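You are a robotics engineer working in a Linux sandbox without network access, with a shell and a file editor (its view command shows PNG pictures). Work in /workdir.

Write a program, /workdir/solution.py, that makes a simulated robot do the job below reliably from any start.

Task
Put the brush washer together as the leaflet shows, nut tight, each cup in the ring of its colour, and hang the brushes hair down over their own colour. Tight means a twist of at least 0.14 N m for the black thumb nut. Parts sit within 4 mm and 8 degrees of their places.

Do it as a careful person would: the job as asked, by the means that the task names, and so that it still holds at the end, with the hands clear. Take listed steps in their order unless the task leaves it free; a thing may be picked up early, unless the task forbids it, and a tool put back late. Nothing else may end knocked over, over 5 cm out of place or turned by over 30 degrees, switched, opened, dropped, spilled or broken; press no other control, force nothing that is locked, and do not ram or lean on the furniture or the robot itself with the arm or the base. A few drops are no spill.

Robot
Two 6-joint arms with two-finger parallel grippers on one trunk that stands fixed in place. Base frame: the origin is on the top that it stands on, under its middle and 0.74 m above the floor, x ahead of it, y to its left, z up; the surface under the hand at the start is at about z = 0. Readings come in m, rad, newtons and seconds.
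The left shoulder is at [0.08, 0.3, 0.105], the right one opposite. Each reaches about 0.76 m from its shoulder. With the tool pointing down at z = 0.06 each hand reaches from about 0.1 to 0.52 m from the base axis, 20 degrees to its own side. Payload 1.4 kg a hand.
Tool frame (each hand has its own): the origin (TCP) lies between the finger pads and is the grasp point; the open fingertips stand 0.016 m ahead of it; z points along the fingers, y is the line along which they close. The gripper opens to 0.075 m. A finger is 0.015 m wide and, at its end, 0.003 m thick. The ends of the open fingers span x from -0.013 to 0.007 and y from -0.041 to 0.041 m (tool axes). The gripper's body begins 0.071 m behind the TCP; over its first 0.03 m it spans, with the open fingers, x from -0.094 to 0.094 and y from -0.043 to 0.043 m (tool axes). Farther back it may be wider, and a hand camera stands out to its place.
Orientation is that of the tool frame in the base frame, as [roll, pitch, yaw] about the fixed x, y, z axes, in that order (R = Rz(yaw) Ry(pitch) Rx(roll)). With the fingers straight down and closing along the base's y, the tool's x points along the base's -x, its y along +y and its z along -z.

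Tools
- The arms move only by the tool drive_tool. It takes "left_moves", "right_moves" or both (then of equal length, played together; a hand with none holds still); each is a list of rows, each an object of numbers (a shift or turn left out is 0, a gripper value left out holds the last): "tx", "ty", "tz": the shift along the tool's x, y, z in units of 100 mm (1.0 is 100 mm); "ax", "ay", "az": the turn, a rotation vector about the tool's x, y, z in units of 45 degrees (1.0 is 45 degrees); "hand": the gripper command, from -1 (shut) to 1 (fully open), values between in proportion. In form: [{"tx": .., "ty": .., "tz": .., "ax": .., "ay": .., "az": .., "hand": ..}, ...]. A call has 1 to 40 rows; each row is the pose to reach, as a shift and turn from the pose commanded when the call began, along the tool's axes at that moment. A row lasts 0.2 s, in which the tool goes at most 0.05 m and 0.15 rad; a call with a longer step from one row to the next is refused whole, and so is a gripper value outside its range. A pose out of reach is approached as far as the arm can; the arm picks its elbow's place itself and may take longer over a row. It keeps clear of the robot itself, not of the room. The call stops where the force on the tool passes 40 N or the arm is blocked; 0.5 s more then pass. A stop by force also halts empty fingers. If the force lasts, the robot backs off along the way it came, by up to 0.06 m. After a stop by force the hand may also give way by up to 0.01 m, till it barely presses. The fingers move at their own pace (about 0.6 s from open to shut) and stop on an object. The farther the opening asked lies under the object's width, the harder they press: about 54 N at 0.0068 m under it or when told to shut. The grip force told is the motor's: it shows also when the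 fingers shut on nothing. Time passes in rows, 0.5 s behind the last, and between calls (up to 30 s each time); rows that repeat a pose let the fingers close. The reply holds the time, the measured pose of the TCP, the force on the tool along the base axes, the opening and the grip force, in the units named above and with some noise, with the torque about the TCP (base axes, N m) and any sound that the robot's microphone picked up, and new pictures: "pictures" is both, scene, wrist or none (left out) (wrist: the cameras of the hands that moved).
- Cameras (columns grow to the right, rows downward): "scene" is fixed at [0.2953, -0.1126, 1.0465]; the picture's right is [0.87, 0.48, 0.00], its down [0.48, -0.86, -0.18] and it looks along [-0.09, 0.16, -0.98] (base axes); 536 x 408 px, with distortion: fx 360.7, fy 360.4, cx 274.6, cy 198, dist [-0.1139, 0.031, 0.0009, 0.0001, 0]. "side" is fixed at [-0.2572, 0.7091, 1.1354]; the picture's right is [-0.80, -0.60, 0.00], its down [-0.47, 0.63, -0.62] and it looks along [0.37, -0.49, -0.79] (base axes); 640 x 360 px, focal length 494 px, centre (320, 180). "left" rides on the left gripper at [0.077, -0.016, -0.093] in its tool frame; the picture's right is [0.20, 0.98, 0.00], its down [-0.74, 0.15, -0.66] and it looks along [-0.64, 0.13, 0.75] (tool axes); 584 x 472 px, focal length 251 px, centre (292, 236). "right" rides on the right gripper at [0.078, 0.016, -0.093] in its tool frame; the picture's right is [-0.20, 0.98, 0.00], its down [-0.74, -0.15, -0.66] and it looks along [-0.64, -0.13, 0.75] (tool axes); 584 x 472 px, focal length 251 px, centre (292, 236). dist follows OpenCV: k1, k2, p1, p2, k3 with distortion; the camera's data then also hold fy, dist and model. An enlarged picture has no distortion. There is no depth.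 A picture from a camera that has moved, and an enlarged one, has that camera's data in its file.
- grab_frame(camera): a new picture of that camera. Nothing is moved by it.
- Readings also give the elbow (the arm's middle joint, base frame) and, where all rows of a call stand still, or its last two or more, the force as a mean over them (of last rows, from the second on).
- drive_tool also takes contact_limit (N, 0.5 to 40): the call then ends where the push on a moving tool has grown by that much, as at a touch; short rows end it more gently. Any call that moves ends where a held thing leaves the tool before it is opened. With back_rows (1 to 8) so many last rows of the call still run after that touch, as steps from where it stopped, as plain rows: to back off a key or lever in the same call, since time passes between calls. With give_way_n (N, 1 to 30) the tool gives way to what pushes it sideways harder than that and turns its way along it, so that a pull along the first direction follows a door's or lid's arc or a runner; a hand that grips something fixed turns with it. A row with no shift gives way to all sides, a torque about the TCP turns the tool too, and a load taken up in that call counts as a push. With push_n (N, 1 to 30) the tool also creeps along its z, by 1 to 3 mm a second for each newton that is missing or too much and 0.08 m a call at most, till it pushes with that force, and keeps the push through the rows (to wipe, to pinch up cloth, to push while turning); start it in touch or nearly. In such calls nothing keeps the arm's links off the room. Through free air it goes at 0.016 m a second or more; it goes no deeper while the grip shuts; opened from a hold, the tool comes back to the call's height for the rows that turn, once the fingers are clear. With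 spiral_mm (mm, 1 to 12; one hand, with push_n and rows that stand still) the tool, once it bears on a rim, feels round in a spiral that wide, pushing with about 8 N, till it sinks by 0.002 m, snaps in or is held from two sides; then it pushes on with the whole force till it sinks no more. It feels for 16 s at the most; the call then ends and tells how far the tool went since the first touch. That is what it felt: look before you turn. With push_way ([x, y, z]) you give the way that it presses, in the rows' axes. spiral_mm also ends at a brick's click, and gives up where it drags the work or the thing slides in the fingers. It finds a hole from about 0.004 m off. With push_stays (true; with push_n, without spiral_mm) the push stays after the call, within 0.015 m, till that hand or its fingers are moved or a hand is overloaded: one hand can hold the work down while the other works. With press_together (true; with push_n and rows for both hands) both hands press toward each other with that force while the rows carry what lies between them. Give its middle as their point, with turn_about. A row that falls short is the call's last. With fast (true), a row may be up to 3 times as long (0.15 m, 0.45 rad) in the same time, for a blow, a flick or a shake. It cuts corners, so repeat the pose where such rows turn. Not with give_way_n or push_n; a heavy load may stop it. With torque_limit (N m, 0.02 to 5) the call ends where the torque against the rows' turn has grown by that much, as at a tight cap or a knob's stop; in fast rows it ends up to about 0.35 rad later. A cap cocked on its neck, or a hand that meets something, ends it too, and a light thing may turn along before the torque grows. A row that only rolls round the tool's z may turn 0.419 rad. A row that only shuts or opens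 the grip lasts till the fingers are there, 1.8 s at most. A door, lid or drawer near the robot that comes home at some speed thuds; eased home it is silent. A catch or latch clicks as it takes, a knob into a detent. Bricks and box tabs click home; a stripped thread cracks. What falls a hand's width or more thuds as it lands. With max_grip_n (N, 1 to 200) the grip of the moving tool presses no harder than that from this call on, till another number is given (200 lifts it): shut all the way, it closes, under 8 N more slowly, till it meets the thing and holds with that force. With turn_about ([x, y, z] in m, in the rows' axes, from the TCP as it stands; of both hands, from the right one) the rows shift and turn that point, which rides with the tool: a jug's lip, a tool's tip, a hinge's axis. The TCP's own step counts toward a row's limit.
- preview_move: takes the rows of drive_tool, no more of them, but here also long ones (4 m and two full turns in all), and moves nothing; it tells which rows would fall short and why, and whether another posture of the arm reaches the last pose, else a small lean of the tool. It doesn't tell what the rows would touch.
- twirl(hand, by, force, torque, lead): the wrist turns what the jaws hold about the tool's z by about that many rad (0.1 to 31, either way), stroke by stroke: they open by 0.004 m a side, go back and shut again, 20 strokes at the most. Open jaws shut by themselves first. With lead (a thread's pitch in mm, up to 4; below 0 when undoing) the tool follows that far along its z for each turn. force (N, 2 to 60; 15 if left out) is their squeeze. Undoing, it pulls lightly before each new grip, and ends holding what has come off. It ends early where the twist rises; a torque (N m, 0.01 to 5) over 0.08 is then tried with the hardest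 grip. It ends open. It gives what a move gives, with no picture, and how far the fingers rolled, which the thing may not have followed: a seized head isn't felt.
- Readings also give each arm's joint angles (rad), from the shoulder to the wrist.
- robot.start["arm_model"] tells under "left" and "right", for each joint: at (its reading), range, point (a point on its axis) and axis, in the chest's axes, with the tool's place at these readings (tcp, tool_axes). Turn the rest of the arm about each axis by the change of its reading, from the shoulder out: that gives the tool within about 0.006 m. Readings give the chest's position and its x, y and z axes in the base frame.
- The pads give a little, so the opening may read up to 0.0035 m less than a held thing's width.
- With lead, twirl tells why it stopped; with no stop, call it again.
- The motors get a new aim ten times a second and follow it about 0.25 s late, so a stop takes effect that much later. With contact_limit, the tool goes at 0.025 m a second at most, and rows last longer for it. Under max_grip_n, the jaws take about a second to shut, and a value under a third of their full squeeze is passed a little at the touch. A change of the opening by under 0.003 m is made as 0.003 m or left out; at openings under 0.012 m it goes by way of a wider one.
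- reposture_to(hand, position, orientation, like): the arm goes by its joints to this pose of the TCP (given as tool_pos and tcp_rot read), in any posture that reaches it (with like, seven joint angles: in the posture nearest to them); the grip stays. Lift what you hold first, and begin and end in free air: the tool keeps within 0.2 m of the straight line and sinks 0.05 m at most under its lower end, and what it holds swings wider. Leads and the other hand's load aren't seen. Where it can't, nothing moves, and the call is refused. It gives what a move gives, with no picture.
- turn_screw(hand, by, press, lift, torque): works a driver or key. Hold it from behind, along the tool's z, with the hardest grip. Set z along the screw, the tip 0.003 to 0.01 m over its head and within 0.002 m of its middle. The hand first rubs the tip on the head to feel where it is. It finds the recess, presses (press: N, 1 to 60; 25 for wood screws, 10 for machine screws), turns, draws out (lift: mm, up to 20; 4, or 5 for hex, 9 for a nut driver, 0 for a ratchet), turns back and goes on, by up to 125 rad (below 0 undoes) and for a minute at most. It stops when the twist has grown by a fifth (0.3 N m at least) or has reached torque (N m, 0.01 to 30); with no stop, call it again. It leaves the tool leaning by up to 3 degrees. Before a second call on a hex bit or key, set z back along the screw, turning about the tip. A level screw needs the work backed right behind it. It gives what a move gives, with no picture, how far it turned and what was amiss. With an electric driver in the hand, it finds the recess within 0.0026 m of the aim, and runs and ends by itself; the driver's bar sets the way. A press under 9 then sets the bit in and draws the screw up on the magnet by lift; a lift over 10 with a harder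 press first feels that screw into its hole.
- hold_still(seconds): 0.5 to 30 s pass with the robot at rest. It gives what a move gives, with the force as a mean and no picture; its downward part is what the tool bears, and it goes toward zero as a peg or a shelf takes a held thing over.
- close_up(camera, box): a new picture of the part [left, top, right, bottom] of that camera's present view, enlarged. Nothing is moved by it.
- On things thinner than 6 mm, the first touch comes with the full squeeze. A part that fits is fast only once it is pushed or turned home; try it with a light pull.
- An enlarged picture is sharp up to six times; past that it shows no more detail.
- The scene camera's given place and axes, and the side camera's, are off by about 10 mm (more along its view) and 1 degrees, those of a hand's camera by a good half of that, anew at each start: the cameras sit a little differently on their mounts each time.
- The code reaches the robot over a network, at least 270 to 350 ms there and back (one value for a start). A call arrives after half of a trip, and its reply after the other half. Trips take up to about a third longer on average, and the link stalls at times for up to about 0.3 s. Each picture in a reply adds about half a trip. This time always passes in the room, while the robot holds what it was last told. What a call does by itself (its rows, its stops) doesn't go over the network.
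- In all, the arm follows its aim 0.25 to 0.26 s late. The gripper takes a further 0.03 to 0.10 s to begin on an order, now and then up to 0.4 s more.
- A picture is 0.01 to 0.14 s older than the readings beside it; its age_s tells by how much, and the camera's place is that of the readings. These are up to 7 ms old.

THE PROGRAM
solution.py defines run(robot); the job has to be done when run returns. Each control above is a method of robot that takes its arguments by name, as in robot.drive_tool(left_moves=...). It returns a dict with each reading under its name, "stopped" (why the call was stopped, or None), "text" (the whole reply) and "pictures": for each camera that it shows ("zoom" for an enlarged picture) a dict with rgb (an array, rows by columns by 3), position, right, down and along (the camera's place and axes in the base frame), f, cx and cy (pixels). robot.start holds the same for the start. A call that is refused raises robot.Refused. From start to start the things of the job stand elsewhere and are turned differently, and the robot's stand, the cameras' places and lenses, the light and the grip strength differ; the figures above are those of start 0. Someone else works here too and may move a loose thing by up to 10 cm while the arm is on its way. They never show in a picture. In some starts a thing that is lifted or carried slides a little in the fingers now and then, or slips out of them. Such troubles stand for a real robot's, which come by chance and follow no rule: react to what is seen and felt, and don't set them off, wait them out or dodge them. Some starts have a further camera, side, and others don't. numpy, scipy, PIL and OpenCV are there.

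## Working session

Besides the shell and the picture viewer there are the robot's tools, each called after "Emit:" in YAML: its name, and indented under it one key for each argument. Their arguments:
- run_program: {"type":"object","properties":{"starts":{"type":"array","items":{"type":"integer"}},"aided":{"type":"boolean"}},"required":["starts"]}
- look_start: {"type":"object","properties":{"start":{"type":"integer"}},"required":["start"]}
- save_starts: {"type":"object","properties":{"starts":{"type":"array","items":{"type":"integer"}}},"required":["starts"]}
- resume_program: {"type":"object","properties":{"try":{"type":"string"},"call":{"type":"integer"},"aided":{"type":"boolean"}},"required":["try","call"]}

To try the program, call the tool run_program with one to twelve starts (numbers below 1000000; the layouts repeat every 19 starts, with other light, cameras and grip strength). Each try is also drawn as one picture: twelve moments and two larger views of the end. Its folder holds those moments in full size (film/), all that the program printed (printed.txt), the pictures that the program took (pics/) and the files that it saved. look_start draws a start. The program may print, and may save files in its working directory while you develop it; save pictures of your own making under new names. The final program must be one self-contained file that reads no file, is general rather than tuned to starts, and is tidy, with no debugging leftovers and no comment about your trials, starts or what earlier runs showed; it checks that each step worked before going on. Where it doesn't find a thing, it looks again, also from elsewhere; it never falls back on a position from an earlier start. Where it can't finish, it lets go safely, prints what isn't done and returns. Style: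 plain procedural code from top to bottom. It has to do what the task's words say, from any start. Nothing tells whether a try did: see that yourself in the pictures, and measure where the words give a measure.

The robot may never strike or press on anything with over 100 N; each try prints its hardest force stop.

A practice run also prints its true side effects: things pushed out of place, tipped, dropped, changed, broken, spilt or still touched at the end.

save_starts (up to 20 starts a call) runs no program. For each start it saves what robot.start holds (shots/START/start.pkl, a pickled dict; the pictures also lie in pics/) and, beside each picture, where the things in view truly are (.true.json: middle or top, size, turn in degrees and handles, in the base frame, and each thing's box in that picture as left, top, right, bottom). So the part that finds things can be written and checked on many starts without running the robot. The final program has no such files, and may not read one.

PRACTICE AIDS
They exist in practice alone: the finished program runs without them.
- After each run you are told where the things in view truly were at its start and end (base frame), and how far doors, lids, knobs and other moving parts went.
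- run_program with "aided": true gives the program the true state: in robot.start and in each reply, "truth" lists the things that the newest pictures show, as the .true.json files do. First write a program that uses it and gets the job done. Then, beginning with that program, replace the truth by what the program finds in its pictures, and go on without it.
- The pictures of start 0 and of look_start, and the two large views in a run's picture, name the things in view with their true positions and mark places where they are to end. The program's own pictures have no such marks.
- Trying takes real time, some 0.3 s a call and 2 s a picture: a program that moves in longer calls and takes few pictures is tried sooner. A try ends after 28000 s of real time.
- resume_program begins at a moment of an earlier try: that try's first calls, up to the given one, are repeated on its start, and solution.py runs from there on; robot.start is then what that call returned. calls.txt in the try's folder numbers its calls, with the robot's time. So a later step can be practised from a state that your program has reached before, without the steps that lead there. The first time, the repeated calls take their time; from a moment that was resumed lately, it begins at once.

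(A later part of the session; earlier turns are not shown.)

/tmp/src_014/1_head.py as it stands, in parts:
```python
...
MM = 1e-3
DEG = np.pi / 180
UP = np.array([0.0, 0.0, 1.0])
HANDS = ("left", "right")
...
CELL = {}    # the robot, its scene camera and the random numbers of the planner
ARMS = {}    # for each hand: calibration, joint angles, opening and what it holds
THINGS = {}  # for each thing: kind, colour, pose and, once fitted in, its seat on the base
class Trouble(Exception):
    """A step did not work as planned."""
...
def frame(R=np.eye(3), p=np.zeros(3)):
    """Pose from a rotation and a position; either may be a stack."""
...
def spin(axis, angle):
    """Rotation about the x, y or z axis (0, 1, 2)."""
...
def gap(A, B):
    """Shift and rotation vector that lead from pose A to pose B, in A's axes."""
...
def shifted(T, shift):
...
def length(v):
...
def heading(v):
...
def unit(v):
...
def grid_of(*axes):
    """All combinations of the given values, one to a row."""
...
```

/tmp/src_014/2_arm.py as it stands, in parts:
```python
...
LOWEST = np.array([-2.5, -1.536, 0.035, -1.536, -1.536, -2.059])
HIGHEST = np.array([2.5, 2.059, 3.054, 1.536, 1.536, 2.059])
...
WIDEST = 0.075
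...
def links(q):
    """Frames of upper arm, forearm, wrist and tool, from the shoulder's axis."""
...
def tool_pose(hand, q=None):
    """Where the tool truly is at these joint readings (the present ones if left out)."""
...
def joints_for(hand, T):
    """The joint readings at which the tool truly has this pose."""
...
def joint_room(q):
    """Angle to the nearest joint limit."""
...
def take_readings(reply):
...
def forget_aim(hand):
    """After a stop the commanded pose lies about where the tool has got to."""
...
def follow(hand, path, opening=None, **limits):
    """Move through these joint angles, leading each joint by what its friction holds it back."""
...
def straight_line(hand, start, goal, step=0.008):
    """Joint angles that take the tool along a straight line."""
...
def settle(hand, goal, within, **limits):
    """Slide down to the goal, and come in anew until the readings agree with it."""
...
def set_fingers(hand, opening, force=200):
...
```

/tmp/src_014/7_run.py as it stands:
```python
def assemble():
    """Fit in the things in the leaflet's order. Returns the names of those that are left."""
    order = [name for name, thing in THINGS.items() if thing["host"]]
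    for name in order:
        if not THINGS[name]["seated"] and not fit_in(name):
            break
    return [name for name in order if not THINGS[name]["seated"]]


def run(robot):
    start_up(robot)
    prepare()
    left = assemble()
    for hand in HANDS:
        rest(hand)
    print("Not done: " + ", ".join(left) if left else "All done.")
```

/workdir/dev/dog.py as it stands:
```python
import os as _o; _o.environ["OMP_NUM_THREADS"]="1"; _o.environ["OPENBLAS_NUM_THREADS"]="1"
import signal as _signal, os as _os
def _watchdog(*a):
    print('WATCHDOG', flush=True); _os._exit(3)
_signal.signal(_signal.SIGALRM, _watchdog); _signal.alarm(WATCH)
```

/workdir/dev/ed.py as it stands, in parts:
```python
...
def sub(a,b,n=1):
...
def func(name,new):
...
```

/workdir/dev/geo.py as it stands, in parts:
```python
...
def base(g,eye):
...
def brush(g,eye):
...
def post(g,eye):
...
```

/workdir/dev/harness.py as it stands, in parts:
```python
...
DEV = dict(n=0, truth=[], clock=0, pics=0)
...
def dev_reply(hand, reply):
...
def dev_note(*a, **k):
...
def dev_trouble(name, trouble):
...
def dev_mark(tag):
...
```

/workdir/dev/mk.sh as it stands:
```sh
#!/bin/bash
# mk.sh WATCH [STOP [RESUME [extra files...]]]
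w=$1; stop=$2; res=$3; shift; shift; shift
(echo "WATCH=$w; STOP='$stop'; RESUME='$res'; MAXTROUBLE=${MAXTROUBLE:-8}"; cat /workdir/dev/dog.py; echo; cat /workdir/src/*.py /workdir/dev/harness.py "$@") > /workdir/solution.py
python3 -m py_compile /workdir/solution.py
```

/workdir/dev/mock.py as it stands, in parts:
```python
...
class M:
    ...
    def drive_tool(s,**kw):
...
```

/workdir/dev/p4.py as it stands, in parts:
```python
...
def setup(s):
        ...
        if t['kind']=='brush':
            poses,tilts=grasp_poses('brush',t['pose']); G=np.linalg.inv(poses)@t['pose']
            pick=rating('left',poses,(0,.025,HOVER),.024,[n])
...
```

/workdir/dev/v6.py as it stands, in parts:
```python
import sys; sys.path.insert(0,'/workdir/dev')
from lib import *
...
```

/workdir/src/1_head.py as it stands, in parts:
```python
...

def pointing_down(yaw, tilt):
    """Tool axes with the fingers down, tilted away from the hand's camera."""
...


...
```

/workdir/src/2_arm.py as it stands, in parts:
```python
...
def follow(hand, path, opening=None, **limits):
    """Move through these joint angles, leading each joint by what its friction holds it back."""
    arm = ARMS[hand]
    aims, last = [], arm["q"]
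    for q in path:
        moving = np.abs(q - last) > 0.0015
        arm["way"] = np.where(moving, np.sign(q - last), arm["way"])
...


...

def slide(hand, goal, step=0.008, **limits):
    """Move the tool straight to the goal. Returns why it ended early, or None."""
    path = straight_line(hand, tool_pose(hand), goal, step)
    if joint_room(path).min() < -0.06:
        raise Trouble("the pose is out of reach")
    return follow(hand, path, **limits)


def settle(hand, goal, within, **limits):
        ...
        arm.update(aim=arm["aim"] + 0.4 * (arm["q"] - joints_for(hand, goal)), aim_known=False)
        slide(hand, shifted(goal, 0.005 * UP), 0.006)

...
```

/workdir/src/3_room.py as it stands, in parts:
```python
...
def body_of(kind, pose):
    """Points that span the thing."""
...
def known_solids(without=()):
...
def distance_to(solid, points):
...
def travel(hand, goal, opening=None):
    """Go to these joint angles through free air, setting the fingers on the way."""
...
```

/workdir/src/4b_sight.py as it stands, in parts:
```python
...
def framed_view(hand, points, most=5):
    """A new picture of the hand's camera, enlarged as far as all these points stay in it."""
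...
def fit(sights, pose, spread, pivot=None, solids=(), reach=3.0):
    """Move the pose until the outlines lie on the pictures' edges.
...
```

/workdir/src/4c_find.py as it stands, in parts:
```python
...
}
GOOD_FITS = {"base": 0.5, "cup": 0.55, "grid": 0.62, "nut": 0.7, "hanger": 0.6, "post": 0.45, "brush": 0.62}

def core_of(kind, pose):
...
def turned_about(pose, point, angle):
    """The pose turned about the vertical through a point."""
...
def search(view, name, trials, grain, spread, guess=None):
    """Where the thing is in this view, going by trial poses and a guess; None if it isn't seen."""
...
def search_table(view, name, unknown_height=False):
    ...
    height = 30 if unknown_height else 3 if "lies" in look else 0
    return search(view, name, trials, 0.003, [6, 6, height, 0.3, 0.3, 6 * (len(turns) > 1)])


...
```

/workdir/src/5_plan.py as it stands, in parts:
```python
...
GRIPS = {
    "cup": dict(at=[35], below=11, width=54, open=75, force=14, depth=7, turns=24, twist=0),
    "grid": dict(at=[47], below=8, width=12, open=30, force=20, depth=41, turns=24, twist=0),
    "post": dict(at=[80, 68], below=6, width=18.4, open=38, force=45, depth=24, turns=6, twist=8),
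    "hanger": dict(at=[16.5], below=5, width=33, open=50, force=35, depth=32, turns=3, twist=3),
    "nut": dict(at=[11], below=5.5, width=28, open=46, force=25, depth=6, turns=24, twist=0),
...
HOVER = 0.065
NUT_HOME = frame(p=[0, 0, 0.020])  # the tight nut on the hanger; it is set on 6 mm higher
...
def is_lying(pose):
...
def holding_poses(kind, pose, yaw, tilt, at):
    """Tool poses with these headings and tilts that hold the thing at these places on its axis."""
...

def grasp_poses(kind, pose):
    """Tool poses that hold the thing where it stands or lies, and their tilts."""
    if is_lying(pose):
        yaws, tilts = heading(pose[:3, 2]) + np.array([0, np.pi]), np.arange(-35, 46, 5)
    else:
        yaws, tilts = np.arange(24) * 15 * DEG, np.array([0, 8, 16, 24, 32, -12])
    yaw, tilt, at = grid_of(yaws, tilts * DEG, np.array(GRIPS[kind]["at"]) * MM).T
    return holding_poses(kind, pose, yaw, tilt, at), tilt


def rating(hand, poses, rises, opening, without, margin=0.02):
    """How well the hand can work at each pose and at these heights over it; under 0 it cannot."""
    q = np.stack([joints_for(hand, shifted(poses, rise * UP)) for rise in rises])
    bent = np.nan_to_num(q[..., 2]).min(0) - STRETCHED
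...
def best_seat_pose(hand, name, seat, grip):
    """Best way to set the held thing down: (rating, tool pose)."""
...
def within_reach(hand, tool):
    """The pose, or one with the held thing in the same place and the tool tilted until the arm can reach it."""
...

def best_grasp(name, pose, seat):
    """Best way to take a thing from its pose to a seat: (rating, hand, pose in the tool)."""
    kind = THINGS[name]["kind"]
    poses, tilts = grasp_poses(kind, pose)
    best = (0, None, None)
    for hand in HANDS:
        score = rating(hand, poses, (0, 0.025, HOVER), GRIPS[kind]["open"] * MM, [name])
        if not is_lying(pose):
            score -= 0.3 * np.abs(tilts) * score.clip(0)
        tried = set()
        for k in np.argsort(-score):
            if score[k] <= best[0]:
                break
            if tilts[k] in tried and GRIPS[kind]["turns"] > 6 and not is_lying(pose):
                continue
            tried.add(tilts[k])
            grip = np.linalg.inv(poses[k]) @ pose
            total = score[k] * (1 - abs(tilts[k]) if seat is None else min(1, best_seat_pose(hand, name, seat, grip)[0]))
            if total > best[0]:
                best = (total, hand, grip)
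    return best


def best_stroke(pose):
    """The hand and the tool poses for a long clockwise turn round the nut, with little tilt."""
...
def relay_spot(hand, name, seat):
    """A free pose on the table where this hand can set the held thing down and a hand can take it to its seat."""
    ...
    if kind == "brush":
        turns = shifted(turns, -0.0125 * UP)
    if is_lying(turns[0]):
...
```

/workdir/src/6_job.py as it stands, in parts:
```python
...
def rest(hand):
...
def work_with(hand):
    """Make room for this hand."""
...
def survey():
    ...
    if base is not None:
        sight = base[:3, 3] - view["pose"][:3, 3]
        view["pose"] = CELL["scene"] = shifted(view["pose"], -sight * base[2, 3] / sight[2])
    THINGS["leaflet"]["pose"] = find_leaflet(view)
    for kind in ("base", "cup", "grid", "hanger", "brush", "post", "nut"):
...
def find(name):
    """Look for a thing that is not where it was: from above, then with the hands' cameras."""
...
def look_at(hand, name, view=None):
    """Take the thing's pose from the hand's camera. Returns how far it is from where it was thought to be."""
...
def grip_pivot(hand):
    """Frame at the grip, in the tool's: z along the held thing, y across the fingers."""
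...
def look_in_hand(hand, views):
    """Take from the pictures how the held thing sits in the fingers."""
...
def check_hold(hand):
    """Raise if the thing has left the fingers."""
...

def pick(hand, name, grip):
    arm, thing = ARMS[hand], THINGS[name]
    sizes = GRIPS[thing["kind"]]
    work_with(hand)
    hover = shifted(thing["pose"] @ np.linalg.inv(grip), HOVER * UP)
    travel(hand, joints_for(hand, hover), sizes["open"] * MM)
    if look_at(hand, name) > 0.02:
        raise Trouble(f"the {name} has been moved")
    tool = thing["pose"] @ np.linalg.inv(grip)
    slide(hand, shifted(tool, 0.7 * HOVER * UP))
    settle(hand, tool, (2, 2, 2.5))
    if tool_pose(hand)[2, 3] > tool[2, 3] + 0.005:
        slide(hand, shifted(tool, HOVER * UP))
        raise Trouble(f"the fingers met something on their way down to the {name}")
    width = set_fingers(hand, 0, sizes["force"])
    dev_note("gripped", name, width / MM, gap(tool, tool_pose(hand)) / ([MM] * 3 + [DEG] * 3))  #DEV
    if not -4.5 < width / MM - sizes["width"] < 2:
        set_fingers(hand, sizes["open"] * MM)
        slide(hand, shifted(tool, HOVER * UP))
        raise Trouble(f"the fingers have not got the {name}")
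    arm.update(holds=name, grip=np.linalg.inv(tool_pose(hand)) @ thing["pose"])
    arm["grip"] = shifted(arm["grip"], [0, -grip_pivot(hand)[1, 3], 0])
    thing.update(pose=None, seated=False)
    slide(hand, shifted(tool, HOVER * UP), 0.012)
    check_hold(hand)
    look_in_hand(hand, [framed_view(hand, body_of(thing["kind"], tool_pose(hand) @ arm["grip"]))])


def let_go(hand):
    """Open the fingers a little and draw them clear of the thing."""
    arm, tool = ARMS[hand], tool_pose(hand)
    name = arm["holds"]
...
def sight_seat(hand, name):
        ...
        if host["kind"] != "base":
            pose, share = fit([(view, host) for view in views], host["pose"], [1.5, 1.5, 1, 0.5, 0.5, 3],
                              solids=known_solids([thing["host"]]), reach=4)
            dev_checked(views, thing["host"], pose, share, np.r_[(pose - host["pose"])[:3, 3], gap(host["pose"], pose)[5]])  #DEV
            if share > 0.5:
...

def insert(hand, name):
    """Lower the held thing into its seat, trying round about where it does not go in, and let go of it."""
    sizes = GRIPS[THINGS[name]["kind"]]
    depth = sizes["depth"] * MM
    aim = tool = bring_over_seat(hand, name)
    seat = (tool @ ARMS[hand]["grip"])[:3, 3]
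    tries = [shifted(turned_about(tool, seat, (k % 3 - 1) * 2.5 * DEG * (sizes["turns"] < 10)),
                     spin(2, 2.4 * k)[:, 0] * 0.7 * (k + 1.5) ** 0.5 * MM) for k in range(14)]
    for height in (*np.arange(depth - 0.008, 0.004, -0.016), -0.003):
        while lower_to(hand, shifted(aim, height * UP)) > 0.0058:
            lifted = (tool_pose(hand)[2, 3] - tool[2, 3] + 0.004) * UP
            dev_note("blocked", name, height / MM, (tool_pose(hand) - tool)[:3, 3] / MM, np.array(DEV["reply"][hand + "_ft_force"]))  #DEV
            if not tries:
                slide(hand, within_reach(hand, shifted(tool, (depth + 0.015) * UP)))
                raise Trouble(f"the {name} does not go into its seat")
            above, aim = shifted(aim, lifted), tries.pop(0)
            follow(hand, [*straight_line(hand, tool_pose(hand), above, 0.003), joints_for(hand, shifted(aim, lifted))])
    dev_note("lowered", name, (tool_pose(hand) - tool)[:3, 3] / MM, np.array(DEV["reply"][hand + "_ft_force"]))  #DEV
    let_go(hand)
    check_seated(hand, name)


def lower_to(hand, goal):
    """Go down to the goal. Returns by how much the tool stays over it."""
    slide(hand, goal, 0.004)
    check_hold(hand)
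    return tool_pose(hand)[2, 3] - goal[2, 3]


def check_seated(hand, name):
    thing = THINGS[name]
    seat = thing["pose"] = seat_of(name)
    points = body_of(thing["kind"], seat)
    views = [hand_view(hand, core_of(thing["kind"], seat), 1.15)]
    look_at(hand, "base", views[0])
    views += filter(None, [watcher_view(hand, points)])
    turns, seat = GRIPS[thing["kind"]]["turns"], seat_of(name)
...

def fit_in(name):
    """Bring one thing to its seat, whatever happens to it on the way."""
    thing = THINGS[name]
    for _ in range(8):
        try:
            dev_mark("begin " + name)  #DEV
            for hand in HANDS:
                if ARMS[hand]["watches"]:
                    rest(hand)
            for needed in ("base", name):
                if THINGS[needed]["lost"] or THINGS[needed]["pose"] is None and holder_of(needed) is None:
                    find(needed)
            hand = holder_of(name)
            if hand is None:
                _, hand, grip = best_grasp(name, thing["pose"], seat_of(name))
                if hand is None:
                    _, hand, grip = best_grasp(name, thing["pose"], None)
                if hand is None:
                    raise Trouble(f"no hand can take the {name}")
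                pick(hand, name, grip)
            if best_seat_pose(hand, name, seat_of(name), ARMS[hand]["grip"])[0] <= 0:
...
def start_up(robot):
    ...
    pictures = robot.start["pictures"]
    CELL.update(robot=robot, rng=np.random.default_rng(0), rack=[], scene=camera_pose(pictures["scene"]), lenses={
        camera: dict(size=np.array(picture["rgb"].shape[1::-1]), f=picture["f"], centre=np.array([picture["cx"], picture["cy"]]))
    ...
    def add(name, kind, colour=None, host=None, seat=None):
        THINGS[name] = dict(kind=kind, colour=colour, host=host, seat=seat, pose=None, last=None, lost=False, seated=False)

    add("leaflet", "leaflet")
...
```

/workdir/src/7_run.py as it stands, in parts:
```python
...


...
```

```bash
cd /workdir/dev; export OMP_NUM_THREADS=1; cat > /tmp/e.py <<'EOF'
import sys; sys.path.insert(0,'/workdir/dev')
from ed import *
sub('''def pointing_down(yaw, tilt):''','''def raised(tool, height):
    """The tool's pose moved upward, square to the line along which the fingers close."""
    across = tool[..., :3, 1]
    return shifted(tool, height * unit(UP - across * across[..., 2:]))


def pointing_down(yaw, tilt):''')
func('drive','''
def in_short_steps(aims, stride):
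    """The rows of joint angles after the first, with more put in where a step is too long for one row."""
    steps = gap(links(aims[:-1])[3], links(aims[1:])[3])
    counts = np.maximum(length(steps[:, :3]) / 0.045, length(steps[:, 3:]) / 0.135) // stride + 1
    return np.vstack([np.linspace(a, b, int(count) + 1)[1:] for a, b, count in zip(aims, aims[1:], counts)])


def drive(hand, aims, opening=None, **limits):
    """Command these joint angles, one set to a row. Returns why it ended early, or None."""
    arm = ARMS[hand]
    aims = in_short_steps(np.vstack([arm["aim"], np.clip(aims, LOWEST, HIGHEST)]), 3 if "fast" in limits else 1)
    for first in range(0, len(aims), 40):
        part = aims[first:first + 40]
        steps = gap(links(arm["aim"])[3], links(part)[3]) / ([0.1] * 3 + [45 * DEG] * 3)
        rows = [dict(zip(("tx", "ty", "tz", "ax", "ay", "az"), step.tolist())) for step in steps]
        if opening is not None:
            rows = [dict(row, hand=float(2 * opening / WIDEST - 1)) for row in rows]
        try:
            reply = take_readings(CELL["robot"].drive_tool(**{hand + "_moves": rows}, **limits))
        except CELL["robot"].Refused as refusal:
            raise Trouble(f"a move of the {hand} arm was refused: {refusal}")
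        arm["aim"] = part[-1]
        dev_reply(hand, reply)  #DEV
        if reply["stopped"] or np.abs(arm["aim"] - arm["q"]).max() > 0.06:
            forget_aim(hand)
            return reply["stopped"] or "the arm fell short"
    return None
''')
sub('''    """Move through these joint angles, leading each joint by what its friction holds it back."""
    arm = ARMS[hand]
''','''    """Move through these joint angles, leading each joint by what its friction holds it back."""
    arm = ARMS[hand]
    if joint_room(np.array(path)).min() < -0.06:
        raise Trouble("the pose is out of reach")
''')
func('slide','''
def slide(hand, goal, step=0.008, **limits):
    """Move the tool straight to the goal. Returns why it ended early, or None."""
    return follow(hand, straight_line(hand, tool_pose(hand), goal, step), **limits)
''')
sub('slide(hand, shifted(goal, 0.005 * UP), 0.006)','slide(hand, raised(goal, 0.005), 0.006)')
func('grasp_poses','''
def grasp_poses(kind, pose):
    """Tool poses that hold the thing where it stands or lies, and how plain each is, from 0 to 1."""
    if is_lying(pose):
        yaws, tilts = heading(pose[:3, 2]) + np.array([0, np.pi]), np.arange(-35, 46, 5)
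    else:
        yaws, tilts = np.arange(24) * 15 * DEG, np.array([0, 8, 16, 24, 32, -12])
    leans = np.arange(-36, 37, 12) if kind == "brush" and is_lying(pose) else [0]
    yaw, tilt, at, lean = grid_of(yaws, tilts * DEG, np.array(GRIPS[kind]["at"]) * MM, np.multiply(leans, DEG)).T
    poses = pose @ frame(spin(2, lean)) @ np.linalg.inv(pose) @ holding_poses(kind, pose, yaw, tilt, at)
    return poses, 1 - 0.6 * np.abs(lean) - 0.3 * np.abs(tilt) * (not is_lying(pose))
''')
sub('joints_for(hand, shifted(poses, rise * UP)) for rise in rises','joints_for(hand, raised(poses, rise)) for rise in rises')
func('best_grasp','''
def best_grasp(name, pose, seat):
    """Best way to take a thing from its pose to a seat, or else to the table: (rating, hand, pose in the tool)."""
    kind = THINGS[name]["kind"]
    poses, plain = grasp_poses(kind, pose)
    grips = np.linalg.inv(poses) @ pose
    best = (0, None, None)
    for hand in HANDS:
        score = plain * rating(hand, poses, (0, 0.025, HOVER), GRIPS[kind]["open"] * MM, [name])
        for failed_hand, tool in THINGS[name]["failed"]:
            score[(length(gap(tool, poses) * [8, 8, 8, 1, 1, 1]) < 0.5) & (failed_hand == hand)] *= 0.3
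        tried = set()
        for k in np.argsort(-score):
            if score[k] <= best[0]:
                break
            axis = tuple(grips[k, :3, 2:].round(3).ravel())
            if axis in tried and GRIPS[kind]["turns"] > 6:
                continue
            tried.add(axis)
            onward = -poses[k, 2, 2] ** 3 if seat is None else min(1, best_seat_pose(hand, name, seat, grips[k])[0])
            best = max(best, (score[k] * onward, hand, grips[k]), key=lambda item: item[0])
    return best
''')
func('pick','''
def pick(hand, name, grip):
    arm, thing = ARMS[hand], THINGS[name]
    sizes = GRIPS[thing["kind"]]
    work_with(hand)
    tool = thing["pose"] @ np.linalg.inv(grip)
    thing["failed"].append((hand, tool))
    travel(hand, joints_for(hand, raised(tool, HOVER)), sizes["open"] * MM)
    if look_at(hand, name) > 0.02:
        thing["failed"].pop()
        raise Trouble(f"the {name} has been moved")
    tool = thing["pose"] @ np.linalg.inv(grip)
    slide(hand, raised(tool, 0.7 * HOVER))
    settle(hand, tool, (2, 2, 2.5))
    if tool_pose(hand)[2, 3] > tool[2, 3] + 0.005:
        slide(hand, raised(tool, HOVER))
        raise Trouble(f"the fingers met something on their way down to the {name}")
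    width = set_fingers(hand, 0, sizes["force"])
    dev_note("gripped", name, hand, width / MM, gap(tool, tool_pose(hand)) / ([MM] * 3 + [DEG] * 3), "tilt/lean", np.arcsin(tool[2, :2]) / DEG)  #DEV
    if not -4.5 < width / MM - sizes["width"] < 2:
        set_fingers(hand, sizes["open"] * MM)
        slide(hand, raised(tool, HOVER))
        raise Trouble(f"the fingers have not got the {name}")
    arm.update(holds=name, grip=np.linalg.inv(tool_pose(hand)) @ thing["pose"])
    arm["grip"] = shifted(arm["grip"], [0, -grip_pivot(hand)[1, 3], 0])
    thing.update(pose=None, seated=False, failed=[])
    free = shifted(tool, 0.012 * UP)
    follow(hand, [*straight_line(hand, tool_pose(hand), free), *straight_line(hand, free, raised(tool, HOVER), 0.012)])
    check_hold(hand)
    look_in_hand(hand, [framed_view(hand, body_of(thing["kind"], tool_pose(hand) @ arm["grip"]))])
''')
sub('''pose=None, last=None, lost=False, seated=False)''','''pose=None, last=None,
                            lost=False, seated=False, failed=[])''')
sub('''            pose, share = fit([(view, host) for view in views], host["pose"], [1.5, 1.5, 1, 0.5, 0.5, 3],
                              solids=known_solids([thing["host"]]), reach=4)
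''','''            fits = [fit([(view, host) for view in views], host["pose"] @ frame(spin(2, turn * DEG)),
                        [1.5, 1.5, 1, 0.5, 0.5, 3], solids=known_solids([thing["host"]]), reach=4)
                    for turn in ((0, -5, 5, -10) if host["kind"] == "hanger" else [0])]
            pose, share = max(fits, key=lambda item: item[1])
''')
func('insert','''
def insert(hand, name):
    """Lower the held thing into its seat, trying round about where it does not go in, and let go of it."""
    kind = THINGS[name]["kind"]
    depth = GRIPS[kind]["depth"] * MM
    aim = tool = bring_over_seat(hand, name)
    seat = (tool @ ARMS[hand]["grip"])[:3, 3]
    tries = [(spin(2, 2.4 * k)[:, 0] * 0.7 * (k + 1.5) ** 0.5 * MM, (k % 3 - 1) * 2.5 * DEG * (GRIPS[kind]["turns"] < 10))
             for k in range(14)]
    for stage, height in enumerate((*np.arange(depth - 0.008, 0.004, -0.016), -0.003)):
        while lower_to(hand, shifted(aim, height * UP)) > 0.0058:
            lifted = (tool_pose(hand)[2, 3] - tool[2, 3] + 0.004) * UP
            dev_note("blocked", name, height / MM, (tool_pose(hand) - tool)[:3, 3] / MM, np.array(DEV["reply"][hand + "_ft_force"]))  #DEV
            if not tries:
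                slide(hand, within_reach(hand, shifted(tool, (depth + 0.015) * UP)))
                raise Trouble(f"the {name} does not go into its seat")
            above, (aside, turn) = shifted(aim, lifted), tries.pop(0)
            aim = shifted(turned_about(tool, seat, turn), aside)
            follow(hand, [*straight_line(hand, tool_pose(hand), above, 0.003), joints_for(hand, shifted(aim, lifted))])
        if kind == "brush" and stage == 1:
            aside = true_hanger(name)
            aim, tool = shifted(aim, aside), shifted(tool, aside)
            slide(hand, shifted(aim, height * UP), 0.003)
    dev_note("lowered", name, (tool_pose(hand) - tool)[:3, 3] / MM, np.array(DEV["reply"][hand + "_ft_force"]))  #DEV
    let_go(hand)
    check_seated(hand, name)


def true_hanger(brush):
    """The hanger has play on its post. Returns the shift of a brush in its hole that turns it square over the cups."""
    hanger, before = THINGS["hanger"], seat_of(brush)
    twist = gap(hanger["pose"], THINGS["base"]["pose"])[5]
    dev_note("twist", twist / DEG)  #DEV
    hanger["pose"] = hanger["pose"] @ frame(spin(2, twist))
    return (seat_of(brush) - before)[:3, 3] * [1, 1, 0]
''')
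func('fit_in','''
def fit_in(name):
    """Take a thing to its seat, or to a spot from which it can be taken there."""
    thing, hand = THINGS[name], holder_of(name)
    if hand is None:
        if thing["lost"] or thing["pose"] is None:
            find(name)
        _, hand, grip = best_grasp(name, thing["pose"], seat_of(name))
        if hand is None:
            _, hand, grip = best_grasp(name, thing["pose"], None)
        if hand is None:
            thing["lost"] = True
            raise Trouble(f"no hand can take the {name}")
        pick(hand, name, grip)
    dev_mark("holding " + name)  #DEV
    if best_seat_pose(hand, name, seat_of(name), ARMS[hand]["grip"])[0] > 0:
        insert(hand, name)
    else:
        lay_down(hand, relay_spot(hand, name, seat_of(name)))
''')
func('tighten','''
def tighten(name):
    """Run the nut down its thread until it twice resists the full twist from the start of a stroke."""
    nut = THINGS[name]
    hand, stroke = best_stroke(THINGS["hanger"]["pose"] @ NUT_HOME)
    work_with(hand)
    planned = seat_of(name)
    ARMS[hand]["grip"] = np.linalg.inv(stroke[0]) @ planned
    travel(hand, joints_for(hand, within_reach(hand, shifted(stroke[0], 0.04 * UP))), GRIPS["nut"]["open"] * MM)
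    if look_at(hand, "base") > 0.02:
        raise Trouble("the washer has been moved")
    stroke = shifted(stroke, (seat_of(name) - planned)[:3, 3])
    settle(hand, stroke[0], (1.5, 1.5, 2.5))
    firm = turned = 0
    while firm < 2 and turned < 60:
        turn, twisted = turn_nut(hand, stroke)
        firm, turned = (firm + 1) * (twisted and turn < 0.4), turned + max(turn, 0.5)
    dev_note("turned", turned)  #DEV
    slide(hand, within_reach(hand, shifted(stroke[0], 0.04 * UP)))
    if firm < 2:
        raise Trouble("the nut does not get tight")
    nut["seat"] = NUT_HOME
    check_seated(hand, name)
    CELL["tight"] = True
''')
sub('rng=np.random.default_rng(0), rack=[],','rng=np.random.default_rng(0), rack=[], tight=False,')
open('/workdir/src/7_run.py','w').write('''def steps_left():
    """What is still to do, in the leaflet's order: (what in words, function, thing)."""
    steps = []
    for name, thing in THINGS.items():
        if thing["host"] and not thing["seated"]:
            steps.append((f"fit in the {name}", fit_in, name))
        if name == "nut" and not CELL["tight"]:
            steps.append(("tighten the nut", tighten, name))
    return steps


def assemble():
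    """Work at the first step that is left until none is, or until one has been tried too often."""
    tried = []
    while steps_left() and tried.count(steps_left()[0]) < 10:
        words, step, name = steps_left()[0]
        tried.append((words, step, name))
        dev_mark(words)  #DEV
        try:
            for hand in HANDS:
                if ARMS[hand]["watches"]:
                    rest(hand)
            if THINGS["base"]["lost"]:
                find("base")
            step(name)
        except Trouble as trouble:
            print(f"Trying to {words}: {trouble}.")
            dev_trouble(name, trouble)  #DEV


def run(robot):
    start_up(robot)
    prepare()
    assemble()
    for hand in HANDS:
        rest(hand)
    print("Not done: " + ", ".join(words for words, *_ in steps_left()) if steps_left() else "All done.")
''')
EOF
python3 /tmp/e.py; cat > p8.py <<'EOF'
from p4 import *
for s in map(int,sys.argv[1:]):
    setup(s); out=[]; t0=time.time()
    for n,t in THINGS.items():
        if not t['host']: continue
        S=seat_of(n); sc,h,g=best_grasp(n,t['pose'],S)
        if h is None:
            sc,h,g=best_grasp(n,t['pose'],None); out.append(f'[{t["kind"]} relay {sc*99:.0f}]')
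        else:
            T=t['pose']@np.linalg.inv(g); out.append(f'{t["kind"][0]}{h[0].upper()}{sc*99:.0f}'+(f'({np.arcsin(T[2,0])/DEG:.0f},{np.arcsin(T[2,1])/DEG:.0f})' if t['kind']=='brush' else ''))
        t.update(pose=S,seated=True)
    print(s,' '.join(out),'%.0fs'%(time.time()-t0),flush=True)
EOF
(timeout 550 python3 p8.py 0 1 2 3 4 5 6 7 8 9 > /tmp/a.txt &  timeout 550 python3 p8.py 10 11 12 13 14 15 16 17 18 > /tmp/b.txt; wait); cat /tmp/a.txt /tmp/b.txt
```

```text
0 cR87 cR87 cR95 gL95 gL82 gR87 pL35 hL91 nL62 bL81(-30,-0) bL90(-15,0) bL92(-15,0) bL89(-15,0) bL80(-35,0) bL92(-15,0) 3s
1 cL91 cR87 cL99 gL95 gL91 gR91 pL2 hL91 nL60 bL81(-30,0) bL91(-15,-0) bL92(-15,-0) bL90(-15,-0) bL79(-30,0) bL83(-40,0) 3s
2 cL99 cL82 cL99 gL82 gL90 gR87 [post relay 31] hL87 nL60 bR5(-8,-36) bL91(-15,-0) bL75(-15,12) bL68(-15,-12) bR19(-5,-24) bL29(-9,-24) 2s
3 cL95 cL99 cL99 gL91 gL84 gL87 pL34 hL82 nL58 bL80(35,0) bL80(35,0) bL86(-15,0) bL85(-20,0) bL85(-25,-0) bL93(-15,0) 3s
4 cL99 cR99 cR99 gR87 gR87 gR55 pR36 hL91 nR60 bL81(-30,0) bL24(-12,-36) bL94(-15,-0) bL18(-9,24) bL80(-30,0) bL58(-15,12) 4s
5 cR99 cR99 cL99 gL95 gR87 gR95 pR18 hL91 [nut relay 0] bL33(-23,24) bL70(-15,-12) bL94(-15,-0) bL30(-9,-24) bL79(-30,-0) bR11(-5,-24) 3s
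6 cL93 cR82 cL99 gL95 gR82 gL95 [post relay 31] hL82 nL62 bL80(-30,-0) bL90(-15,0) bL94(-15,0) bL91(-15,0) bL80(-30,-0) bL92(-15,0) 3s
7 cL99 cL96 cL99 gL91 gL82 gR82 [post relay 31] hL45 nL62 bL34(-24,-12) bL85(-20,0) bL31(-9,24) bL90(-15,0) bL24(-14,-24) bL89(-15,0) 3s
8 cL99 cR93 cR99 gL90 gR87 gR91 [post relay 31] hL82 nL62 bL70(-25,-0) bL90(-20,-0) bL91(-15,-0) bL92(-15,-0) bL81(-30,0) bL91(-15,-0) 2s
9 cR91 cR93 cR95 gR87 gL95 gR95 pR35 hL82 nR60 bL80(-35,-0) bL85(-25,0) bL89(-15,-0) bL88(-15,-0) bL81(-30,0) bL94(-15,-0) 2s
10 cL99 cL82 cL99 gL91 [grid relay 49] gR91 [post relay 31] hL91 nL62 bL78(-30,-0) bL88(-15,0) bL92(-15,0) bL92(-15,0) bL78(-30,-0) bL88(-15,0) 2s
11 cL93 cR87 cR99 gR87 gL87 gR91 [post relay 31] hL82 nR58 bL81(-30,0) bL91(-15,0) bL92(-15,0) bL75(-15,0) bL81(-30,0) bL76(-25,-0) 2s
12 cL87 cR86 cL95 gL82 gL95 gR87 [post relay 30] hL91 nL62 bL75(-30,0) bL85(-15,0) bL83(-25,-0) bL92(-15,0) bL81(-30,0) bL91(-15,0) 3s
13 cL99 cR93 cR99 gL91 gR87 gR95 [post relay 31] hL91 nL62 bL80(-30,0) bL25(-12,-36) bL94(-15,-0) bL11(-12,36) bL80(-30,0) bL55(-15,12) 3s
14 cL87 cR87 cL99 gL82 gR82 gR91 [post relay 30] hL87 nL62 bL66(-30,-0) bL91(-15,-0) bL90(-20,-0) bL92(-15,-0) bL81(-30,-0) bL94(-15,-0) 3s
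15 cR83 cL99 cL99 gL82 gR82 gR91 [post relay 30] hL82 nR58 bL81(-40,0) bL91(-15,-0) bL92(-15,-0) bL86(-15,-0) bL79(-35,-0) bL92(-15,-0) 3s
16 cL99 cL87 cL99 gL91 gL82 gL82 [post relay 31] hL91 nR58 bL33(-23,24) bL72(-15,-12) bL89(-15,0) bL33(-14,-24) bL82(-25,-0) bL28(-9,24) 4s
17 cL82 cR87 cL99 gL82 gL91 gR91 pL1 hL87 nR58 bL81(-30,0) bL85(-25,-0) bL94(-15,-0) bL88(-15,-0) bL76(-30,0) bL89(-15,-0) 3s
18 cL93 cL87 cL99 gL95 gL91 gR82 pL36 hL91 nL62 bL80(35,-0) bL83(5,-0) bL38(-14,-24) bL89(-15,0) bL72(-30,-0) bL92(-15,0) 3s
```

```bash
cd /workdir/dev; export OMP_NUM_THREADS=1; cat > /tmp/e.py <<'EOF'
import sys; sys.path.insert(0,'/workdir/dev')
from ed import *
sub('np.array([0, 8, 16, 24, 32, -12])','np.array([0, 8, 16, 24, 32, 40, -12])')
sub('''    return search(view, name, trials, 0.003, [6, 6, height, 0.3, 0.3, 6 * (len(turns) > 1)])
''','''    pose = search(view, name, trials, 0.003, [6, 6, height, 0.3, 0.3, 6 * (len(turns) > 1)])
    if thing["kind"] == "brush" and pose is not None and CELL["rack"] and not is_in_rack(pose):
        return along_sight(view, pose, core_of("brush", pose), COLLAR)
    return pose


def is_in_rack(brush):
    return any(distance_to(solid, core_of("brush", brush)[None] * [1, 1, 0]) < 0.025
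               and solid[0][:3, 0] @ brush[:3, 2] > 0.98 for solid in CELL["rack"])


def along_sight(view, pose, point, height):
    """The pose moved along the line of sight until this point of it is at that height."""
    sight = point - view["pose"][:3, 3]
    return shifted(pose, sight * (height - point[2]) / sight[2])
''')
sub('''        sight = base[:3, 3] - view["pose"][:3, 3]
        view["pose"] = CELL["scene"] = shifted(view["pose"], -sight * base[2, 3] / sight[2])
''','''        view["pose"] = CELL["scene"] = along_sight(view, view["pose"], base[:3, 3], 0.0)
''')
sub('''GOOD_FITS = {''','''COLLAR = 0.0095  # height of a brush's axis where it lies on the table
GOOD_FITS = {''')
sub('turns = shifted(turns, -0.0125 * UP)','turns = shifted(turns, (COLLAR - turns[0, 2, 3]) * UP)')
sub('''    if best_seat_pose(hand, name, seat_of(name), ARMS[hand]["grip"])[0] > 0:
        insert(hand, name)
''','''    if thing["jams"] < 3 and best_seat_pose(hand, name, seat_of(name), ARMS[hand]["grip"])[0] > 0:
        thing["jams"] += 1
        insert(hand, name)
''')
sub('seated=False, failed=[])\n    free','seated=False, failed=[], jams=0)\n    free')
sub('lost=False, seated=False, failed=[])','lost=False, seated=False, failed=[], jams=0)')
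EOF
python3 /tmp/e.py; cd ..; python3 - <<'EOF'
import numpy as np
# check the sign of the survey change: old: shift = -sight*base_z/sight_z ; new: sight*(0-base_z)/sight_z
print('same')
EOF
cd dev; timeout 100 python3 p8.py 5; cd ..; MAXTROUBLE=8 dev/mk.sh 3000 "" ""
```

```text
same
5 cR99 cR99 cL99 gL95 gR87 gR95 pR18 hL91 nL7 bL33(-23,24) bL70(-15,-12) bL94(-15,-0) bL30(-9,-24) bL79(-30,-0) bR11(-5,-24) 3s
```

Emit:
run_program:
  starts: [0,2,3,5]
  aided: true

```text
start 0: the program ran to its end; ended at 624 s after 291 calls; force stops 0; side effects: none; picture: runs/022_start0/film.png
truly, at the start (base frame, m): brush washer base middle [0.306, 0.1, 0.018], turned -93.0 degrees; blue rinsing cup middle [0.41, -0.17, 0.023], turned 78.0 degrees; rinsing grid middle [0.192, -0.039, 0.027], turned -84.0 degrees; blue ringed brush middle [0.305, 0.317, 0.022], turned -83.0 degrees; blue ringed brush middle [0.293, 0.409, 0.022], turned -83.0 degrees; red rinsing cup middle [0.474, -0.075, 0.023], turned -148.0 degrees; rinsing grid middle [0.289, -0.131, 0.027], turned 5.0 degrees; red ringed brush middle [0.312, 0.255, 0.022], turned -83.0 degrees; red ringed brush middle [0.297, 0.378, 0.022], turned -83.0 degrees; yellow rinsing cup middle [0.153, -0.136, 0.023], turned 59.0 degrees; rinsing grid middle [0.487, -0.177, 0.027], turned 164.0 degrees; yellow ringed brush middle [0.308, 0.286, 0.022], turned -83.0 degrees; yellow ringed brush middle [0.301, 0.348, 0.022], turned -83.0 degrees; hexagonal post middle [0.447, 0.224, 0.008], turned 84.0 degrees; three-armed hanger middle [0.501, 0.397, 0.01], turned -130.0 degrees; black thumb nut middle [0.144, 0.182, 0.008], turned -5.0 degrees
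truly, at the end (base frame, m): brush washer base middle [0.306, 0.1, 0.018], turned -93.0 degrees; blue rinsing cup middle [0.357, 0.097, 0.035], turned -179.0 degrees; rinsing grid middle [0.283, 0.147, 0.043], turned -148.0 degrees; blue ringed brush middle [0.305, 0.317, 0.022], turned -83.0 degrees; blue ringed brush middle [0.293, 0.409, 0.022], turned -83.0 degrees; red rinsing cup middle [0.283, 0.146, 0.035], turned -93.0 degrees; rinsing grid middle [0.358, 0.097, 0.043], turned 1.0 degrees; red ringed brush middle [0.312, 0.255, 0.022], turned -83.0 degrees; red ringed brush middle [0.297, 0.379, 0.022], turned -83.0 degrees; yellow rinsing cup middle [0.276, 0.057, 0.035], turned 69.0 degrees; rinsing grid middle [0.277, 0.058, 0.043], turned -140.0 degrees; yellow ringed brush middle [0.308, 0.286, 0.022], turned -83.0 degrees; yellow ringed brush middle [0.301, 0.348, 0.022], turned -83.0 degrees; hexagonal post middle [0.306, 0.1, 0.075], turned -94.0 degrees; three-armed hanger middle [0.501, 0.397, 0.01], turned -130.0 degrees; black thumb nut middle [0.144, 0.182, 0.008], turned -5.0 degrees
Trying to fit in the yellow cup: no free way to the pose.
Trying to fit in the yellow cup: no free way to the pose.
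Trying to fit in the yellow cup: no free way to the pose.
Trying to fit in the yellow cup: no free way to the pose.
Trying to fit in the yellow cup: no free way to the pose.
Trying to fit in the yellow cup: no free way to the pose.
Trying to fit in the grid for the blue cup: the grid for the blue cup does not go into its seat.
Trying to fit in the post: the base is not where it was.
Traceback (most recent call last):
  File "solution.py", line 1948, in run
    if not RESUME: return _run(robot)
                          ~~~~^^^^^^^
  File "solution.py", line 1862, in run
    assemble()
    ~~~~~~~~^^
  File "solution.py", line 1852, in assemble
    find("base")
    ~~~~^^^^^^^^
  File "solution.py", line 1434, in find
    hand = HANDS[spot[1] < 0]
           ~~~~~^^^^^^^^^^^^^
TypeError: tuple indices must be integers or slices, not numpy.bool

start 2: the program ran to its end; ended at 239 s after 109 calls; force stops 0; side effects: none; picture: runs/022_start2/film.png
truly, at the start (base frame, m): brush washer base middle [0.331, 0.112, 0.018], turned -91.0 degrees; blue rinsing cup middle [0.09, 0.039, 0.023], turned -96.0 degrees; rinsing grid middle [0.208, -0.177, 0.027], turned 0.0 degrees; blue ringed brush middle [0.215, 0.317, 0.022], turned -89.0 degrees; blue ringed brush middle [0.214, 0.41, 0.022], turned -89.0 degrees; red rinsing cup middle [0.391, -0.074, 0.023], turned -22.0 degrees; rinsing grid middle [0.283, -0.078, 0.027], turned -179.0 degrees; red ringed brush middle [0.216, 0.255, 0.022], turned -89.0 degrees; red ringed brush middle [0.214, 0.379, 0.022], turned -89.0 degrees; yellow rinsing cup middle [0.195, -0.034, 0.023], turned -111.0 degrees; rinsing grid middle [0.475, -0.129, 0.027], turned 77.0 degrees; yellow ringed brush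 middle [0.216, 0.286, 0.022], turned -89.0 degrees; yellow ringed brush middle [0.215, 0.348, 0.022], turned -89.0 degrees; hexagonal post middle [0.482, 0.143, 0.008], turned 99.0 degrees; three-armed hanger middle [0.522, 0.389, 0.01], turned 167.0 degrees; black thumb nut middle [0.326, -0.145, 0.008], turned -120.0 degrees
truly, at the end (base frame, m): brush washer base middle [0.331, 0.112, 0.018], turned -91.0 degrees; blue rinsing cup middle [0.383, 0.11, 0.035], turned -50.0 degrees; rinsing grid middle [0.208, -0.177, 0.027], turned 0.0 degrees; blue ringed brush middle [0.215, 0.317, 0.022], turned -89.0 degrees; blue ringed brush middle [0.214, 0.41, 0.022], turned -89.0 degrees; red rinsing cup middle [0.306, 0.158, 0.035], turned -22.0 degrees; rinsing grid middle [0.283, -0.078, 0.027], turned -179.0 degrees; red ringed brush middle [0.216, 0.255, 0.022], turned -89.0 degrees; red ringed brush middle [0.214, 0.379, 0.022], turned -89.0 degrees; yellow rinsing cup middle [0.152, 0.122, 0.023], turned 158.0 degrees; rinsing grid middle [0.475, -0.129, 0.027], turned 77.0 degrees; yellow ringed brush middle [0.216, 0.286, 0.022], turned -89.0 degrees; yellow ringed brush middle [0.215, 0.348, 0.022], turned -89.0 degrees; hexagonal post middle [0.482, 0.143, 0.008], turned 99.0 degrees; three-armed hanger middle [0.522, 0.389, 0.01], turned 167.0 degrees; black thumb nut middle [0.326, -0.145, 0.008], turned -120.0 degrees
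Trying to fit in the yellow cup: the left arm was stopped on its way: stopped in row 9 (left hand): the held thing left the tool; the commanded pose is now the measured one.
Trying to fit in the yellow cup: the yellow cup has slipped out of the fingers.
Traceback (most recent call last):
  File "solution.py", line 1948, in run
    if not RESUME: return _run(robot)
                          ~~~~^^^^^^^
  File "solution.py", line 1862, in run
    assemble()
    ~~~~~~~~^^
  File "solution.py", line 1853, in assemble
    step(name)
    ~~~~^^^^^^
  File "solution.py", line 1716, in fit_in
    find(name)
    ~~~~^^^^^^
  File "solution.py", line 1434, in find
    hand = HANDS[spot[1] < 0]
           ~~~~~^^^^^^^^^^^^^
TypeError: tuple indices must be integers or slices, not numpy.bool

start 3: the program ran to its end; ended at 462 s after 176 calls; force stops 0; side effects: none; picture: runs/022_start3/film.png
truly, at the start (base frame, m): brush washer base middle [0.325, 0.2, 0.018], turned -90.0 degrees; blue rinsing cup middle [0.335, 0.007, 0.023], turned -45.0 degrees; rinsing grid middle [0.196, -0.101, 0.027], turned 55.0 degrees; blue ringed brush middle [0.292, 0.417, 0.022], turned -104.0 degrees; blue ringed brush middle [0.314, 0.507, 0.022], turned -104.0 degrees; red rinsing cup middle [0.082, 0.076, 0.023], turned -160.0 degrees; rinsing grid middle [0.34, -0.088, 0.027], turned -90.0 degrees; red ringed brush middle [0.277, 0.357, 0.022], turned -104.0 degrees; red ringed brush middle [0.307, 0.477, 0.022], turned -104.0 degrees; yellow rinsing cup middle [0.171, 0.151, 0.023], turned -113.0 degrees; rinsing grid middle [0.429, 0.031, 0.027], turned 51.0 degrees; yellow ringed brush middle [0.285, 0.387, 0.022], turned -104.0 degrees; yellow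 ringed brush middle [0.3, 0.447, 0.022], turned -104.0 degrees; hexagonal post middle [0.453, 0.267, 0.008], turned 87.0 degrees; three-armed hanger middle [0.535, 0.46, 0.01], turned 9.0 degrees; black thumb nut middle [0.447, -0.098, 0.008], turned -37.0 degrees
truly, at the end (base frame, m): brush washer base middle [0.325, 0.2, 0.018], turned -90.0 degrees; blue rinsing cup middle [0.376, 0.2, 0.035], turned -1.0 degrees; rinsing grid middle [0.196, -0.101, 0.027], turned 55.0 degrees; blue ringed brush middle [0.292, 0.417, 0.022], turned -104.0 degrees; blue ringed brush middle [0.314, 0.507, 0.022], turned -104.0 degrees; red rinsing cup middle [0.299, 0.244, 0.035], turned 91.0 degrees; rinsing grid middle [0.34, -0.088, 0.027], turned -90.0 degrees; red ringed brush middle [0.277, 0.357, 0.022], turned -104.0 degrees; red ringed brush middle [0.307, 0.477, 0.022], turned -104.0 degrees; yellow rinsing cup middle [0.299, 0.155, 0.036], turned -52.0 degrees; rinsing grid middle [0.376, 0.199, 0.043], turned -54.0 degrees; yellow ringed brush middle [0.285, 0.387, 0.022], turned -104.0 degrees; yellow ringed brush middle [0.3, 0.447, 0.022], turned -104.0 degrees; hexagonal post middle [0.453, 0.267, 0.008], turned 87.0 degrees; three-armed hanger middle [0.535, 0.46, 0.01], turned 9.0 degrees; black thumb nut middle [0.447, -0.098, 0.008], turned -37.0 degrees
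Trying to fit in the red cup: the red cup is not where it was.
Trying to fit in the red cup: the red cup is not where it was.
Trying to fit in the red cup: the red cup is not where it was.
Trying to fit in the red cup: the red cup is not where it was.
Trying to fit in the red cup: the red cup is not where it was.
Trying to fit in the red cup: the red cup is not where it was.
Trying to fit in the red cup: the red cup is not where it was.
Trying to fit in the yellow cup: the right arm was stopped on its way: the arm fell short.
Trying to fit in the grid for the red cup: the grid for the red cup is not where it was.
END too many troubles

start 5: the program ran to its end; ended at 205 s after 92 calls; force stops 0; side effects: none; picture: runs/022_start5/film.png
truly, at the start (base frame, m): brush washer base middle [0.279, 0.049, 0.018], turned -96.0 degrees; blue rinsing cup middle [0.197, -0.138, 0.023], turned -21.0 degrees; rinsing grid middle [0.133, 0.013, 0.027], turned -16.0 degrees; blue ringed brush middle [0.22, 0.253, 0.022], turned -96.0 degrees; blue ringed brush middle [0.229, 0.346, 0.022], turned -96.0 degrees; red rinsing cup middle [0.373, -0.11, 0.023], turned 16.0 degrees; rinsing grid middle [0.289, -0.116, 0.027], turned 122.0 degrees; red ringed brush middle [0.214, 0.191, 0.022], turned -96.0 degrees; red ringed brush middle [0.226, 0.315, 0.022], turned -96.0 degrees; yellow rinsing cup middle [0.126, 0.11, 0.023], turned 113.0 degrees; rinsing grid middle [0.423, -0.205, 0.027], turned 41.0 degrees; yellow ringed brush middle [0.217, 0.222, 0.022], turned -96.0 degrees; yellow ringed brush middle [0.223, 0.284, 0.022], turned -96.0 degrees; hexagonal post middle [0.43, 0.1, 0.008], turned 101.0 degrees; three-armed hanger middle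 [0.471, 0.343, 0.01], turned 63.0 degrees; black thumb nut middle [0.515, 0.214, 0.008], turned -105.0 degrees
truly, at the end (base frame, m): brush washer base middle [0.279, 0.049, 0.018], turned -96.0 degrees; blue rinsing cup middle [0.33, 0.044, 0.036], turned -148.0 degrees; rinsing grid middle [0.133, 0.013, 0.027], turned -16.0 degrees; blue ringed brush middle [0.22, 0.253, 0.022], turned -96.0 degrees; blue ringed brush middle [0.229, 0.346, 0.022], turned -96.0 degrees; red rinsing cup middle [0.306, -0.165, 0.027], turned -46.0 degrees; rinsing grid middle [0.289, -0.116, 0.027], turned 122.0 degrees; red ringed brush middle [0.214, 0.191, 0.022], turned -96.0 degrees; red ringed brush middle [0.226, 0.315, 0.022], turned -96.0 degrees; yellow rinsing cup middle [0.126, 0.11, 0.023], turned 113.0 degrees; rinsing grid middle [0.423, -0.205, 0.027], turned 41.0 degrees; yellow ringed brush middle [0.217, 0.222, 0.022], turned -96.0 degrees; yellow ringed brush middle [0.223, 0.284, 0.022], turned -96.0 degrees; hexagonal post middle [0.43, 0.1, 0.008], turned 101.0 degrees; three-armed hanger middle [0.471, 0.343, 0.01], turned 63.0 degrees; black thumb nut middle [0.515, 0.214, 0.008], turned -105.0 degrees
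Trying to fit in the red cup: the red cup has slipped out of the fingers.
Traceback (most recent call last):
  File "solution.py", line 1948, in run
    if not RESUME: return _run(robot)
                          ~~~~^^^^^^^
  File "solution.py", line 1862, in run
    assemble()
    ~~~~~~~~^^
  File "solution.py", line 1853, in assemble
    step(name)
    ~~~~^^^^^^
  File "solution.py", line 1716, in fit_in
    find(name)
    ~~~~^^^^^^
  File "solution.py", line 1434, in find
    hand = HANDS[spot[1] < 0]
           ~~~~~^^^^^^^^^^^^^
TypeError: tuple indices must be integers or slices, not numpy.bool
```

```bash
cd /workdir/runs; for s in 2 5; do echo == $s; tail -22 022_start$s/log.txt | grep -v '^ *File\|~~\|^    ' | cut -c1-220; done; grep -B3 -A22 "left the tool" 022_start2/replies.txt | cut -c1-200 | head -60
```

```text
== 2
[96 221s cpu27] MARK holding yellow cup
[98 225s cpu27] TROUBLE yellow cup the yellow cup has slipped out of the fingers
[98 225s cpu27] MARK fit in the yellow cup
[109 232s cpu30] Traceback (most recent call last):
TypeError: tuple indices must be integers or slices, not numpy.bool

[109 232s cpu30] finished
== 5
[80 190s cpu25]   stop right stopped in row 1 (right hand): the held thing left the tool; the commanded pose is now the measured one F [-0.7  0.4 -1.2] lag [-123.  -164.4 -289.1 -113.4  412.4 2172. ] []
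[80 190s cpu25] TROUBLE red cup the red cup has slipped out of the fingers
[80 190s cpu25] MARK fit in the red cup
[92 198s cpu27] Traceback (most recent call last):
TypeError: tuple indices must be integers or slices, not numpy.bool

[92 198s cpu27] finished
chest position: [0.0001, -0.0001, 0.1051]
chest axes: [[1.0, 0.0, 0.0], [0.0, 1.0, 0.0], [0.0, 0.0, 1.0]]
heard: thud
stopped in row 9 (left hand): the held thing left the tool; the commanded pose is now the measured one
97 reposture_to {'hand': 'left', 'position': [0.2228, 0.011699999999999988, 0.27099999999999996], 'like': [0.941, -0.007, 0.0, 1.297, 1.442, 1.604, 1.463], 'orientation': [-2.737, 0.07300000000000018,
 clock: 222.1
left_tool_pos: [0.2218, 0.0111, 0.2712]
left_tcp_rot: [-2.737, 0.073, -2.601]
left_ft_force: [1.2, -0.7, 0.5]
left_moment: [-0.02, -0.03, 0.0]
left_width: 0.0205
left_finger_force: 0.0
left_joint angles: [0.944, -0.007, 0.0, 1.297, 1.442, 1.604, 1.463]
left_elbow: [0.071, 0.2849, 0.369]
right_tool_pos: [0.2043, -0.4833, 0.2214]
right_tcp_rot: [-3.138, 0.494, 2.232]
right_ft_force: [0.2, 0.1, 0.1]
right_moment: [-0.03, -0.01, 0.0]
right_width: 0.0749
right_finger_force: 0.0
right_joint angles: [-0.899, -0.358, 0.0, 1.754, 1.251, 1.58, 0.009]
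right_elbow: [0.015, -0.2429, 0.352]
chest position: [0.0001, -0.0001, 0.1051]
chest axes: [[1.0, 0.0, 0.0], [0.0, 1.0, 0.0], [0.0, 0.0, 1.0]]
98 drive_tool {'left_moves': 11} 
 clock: 225.3
```

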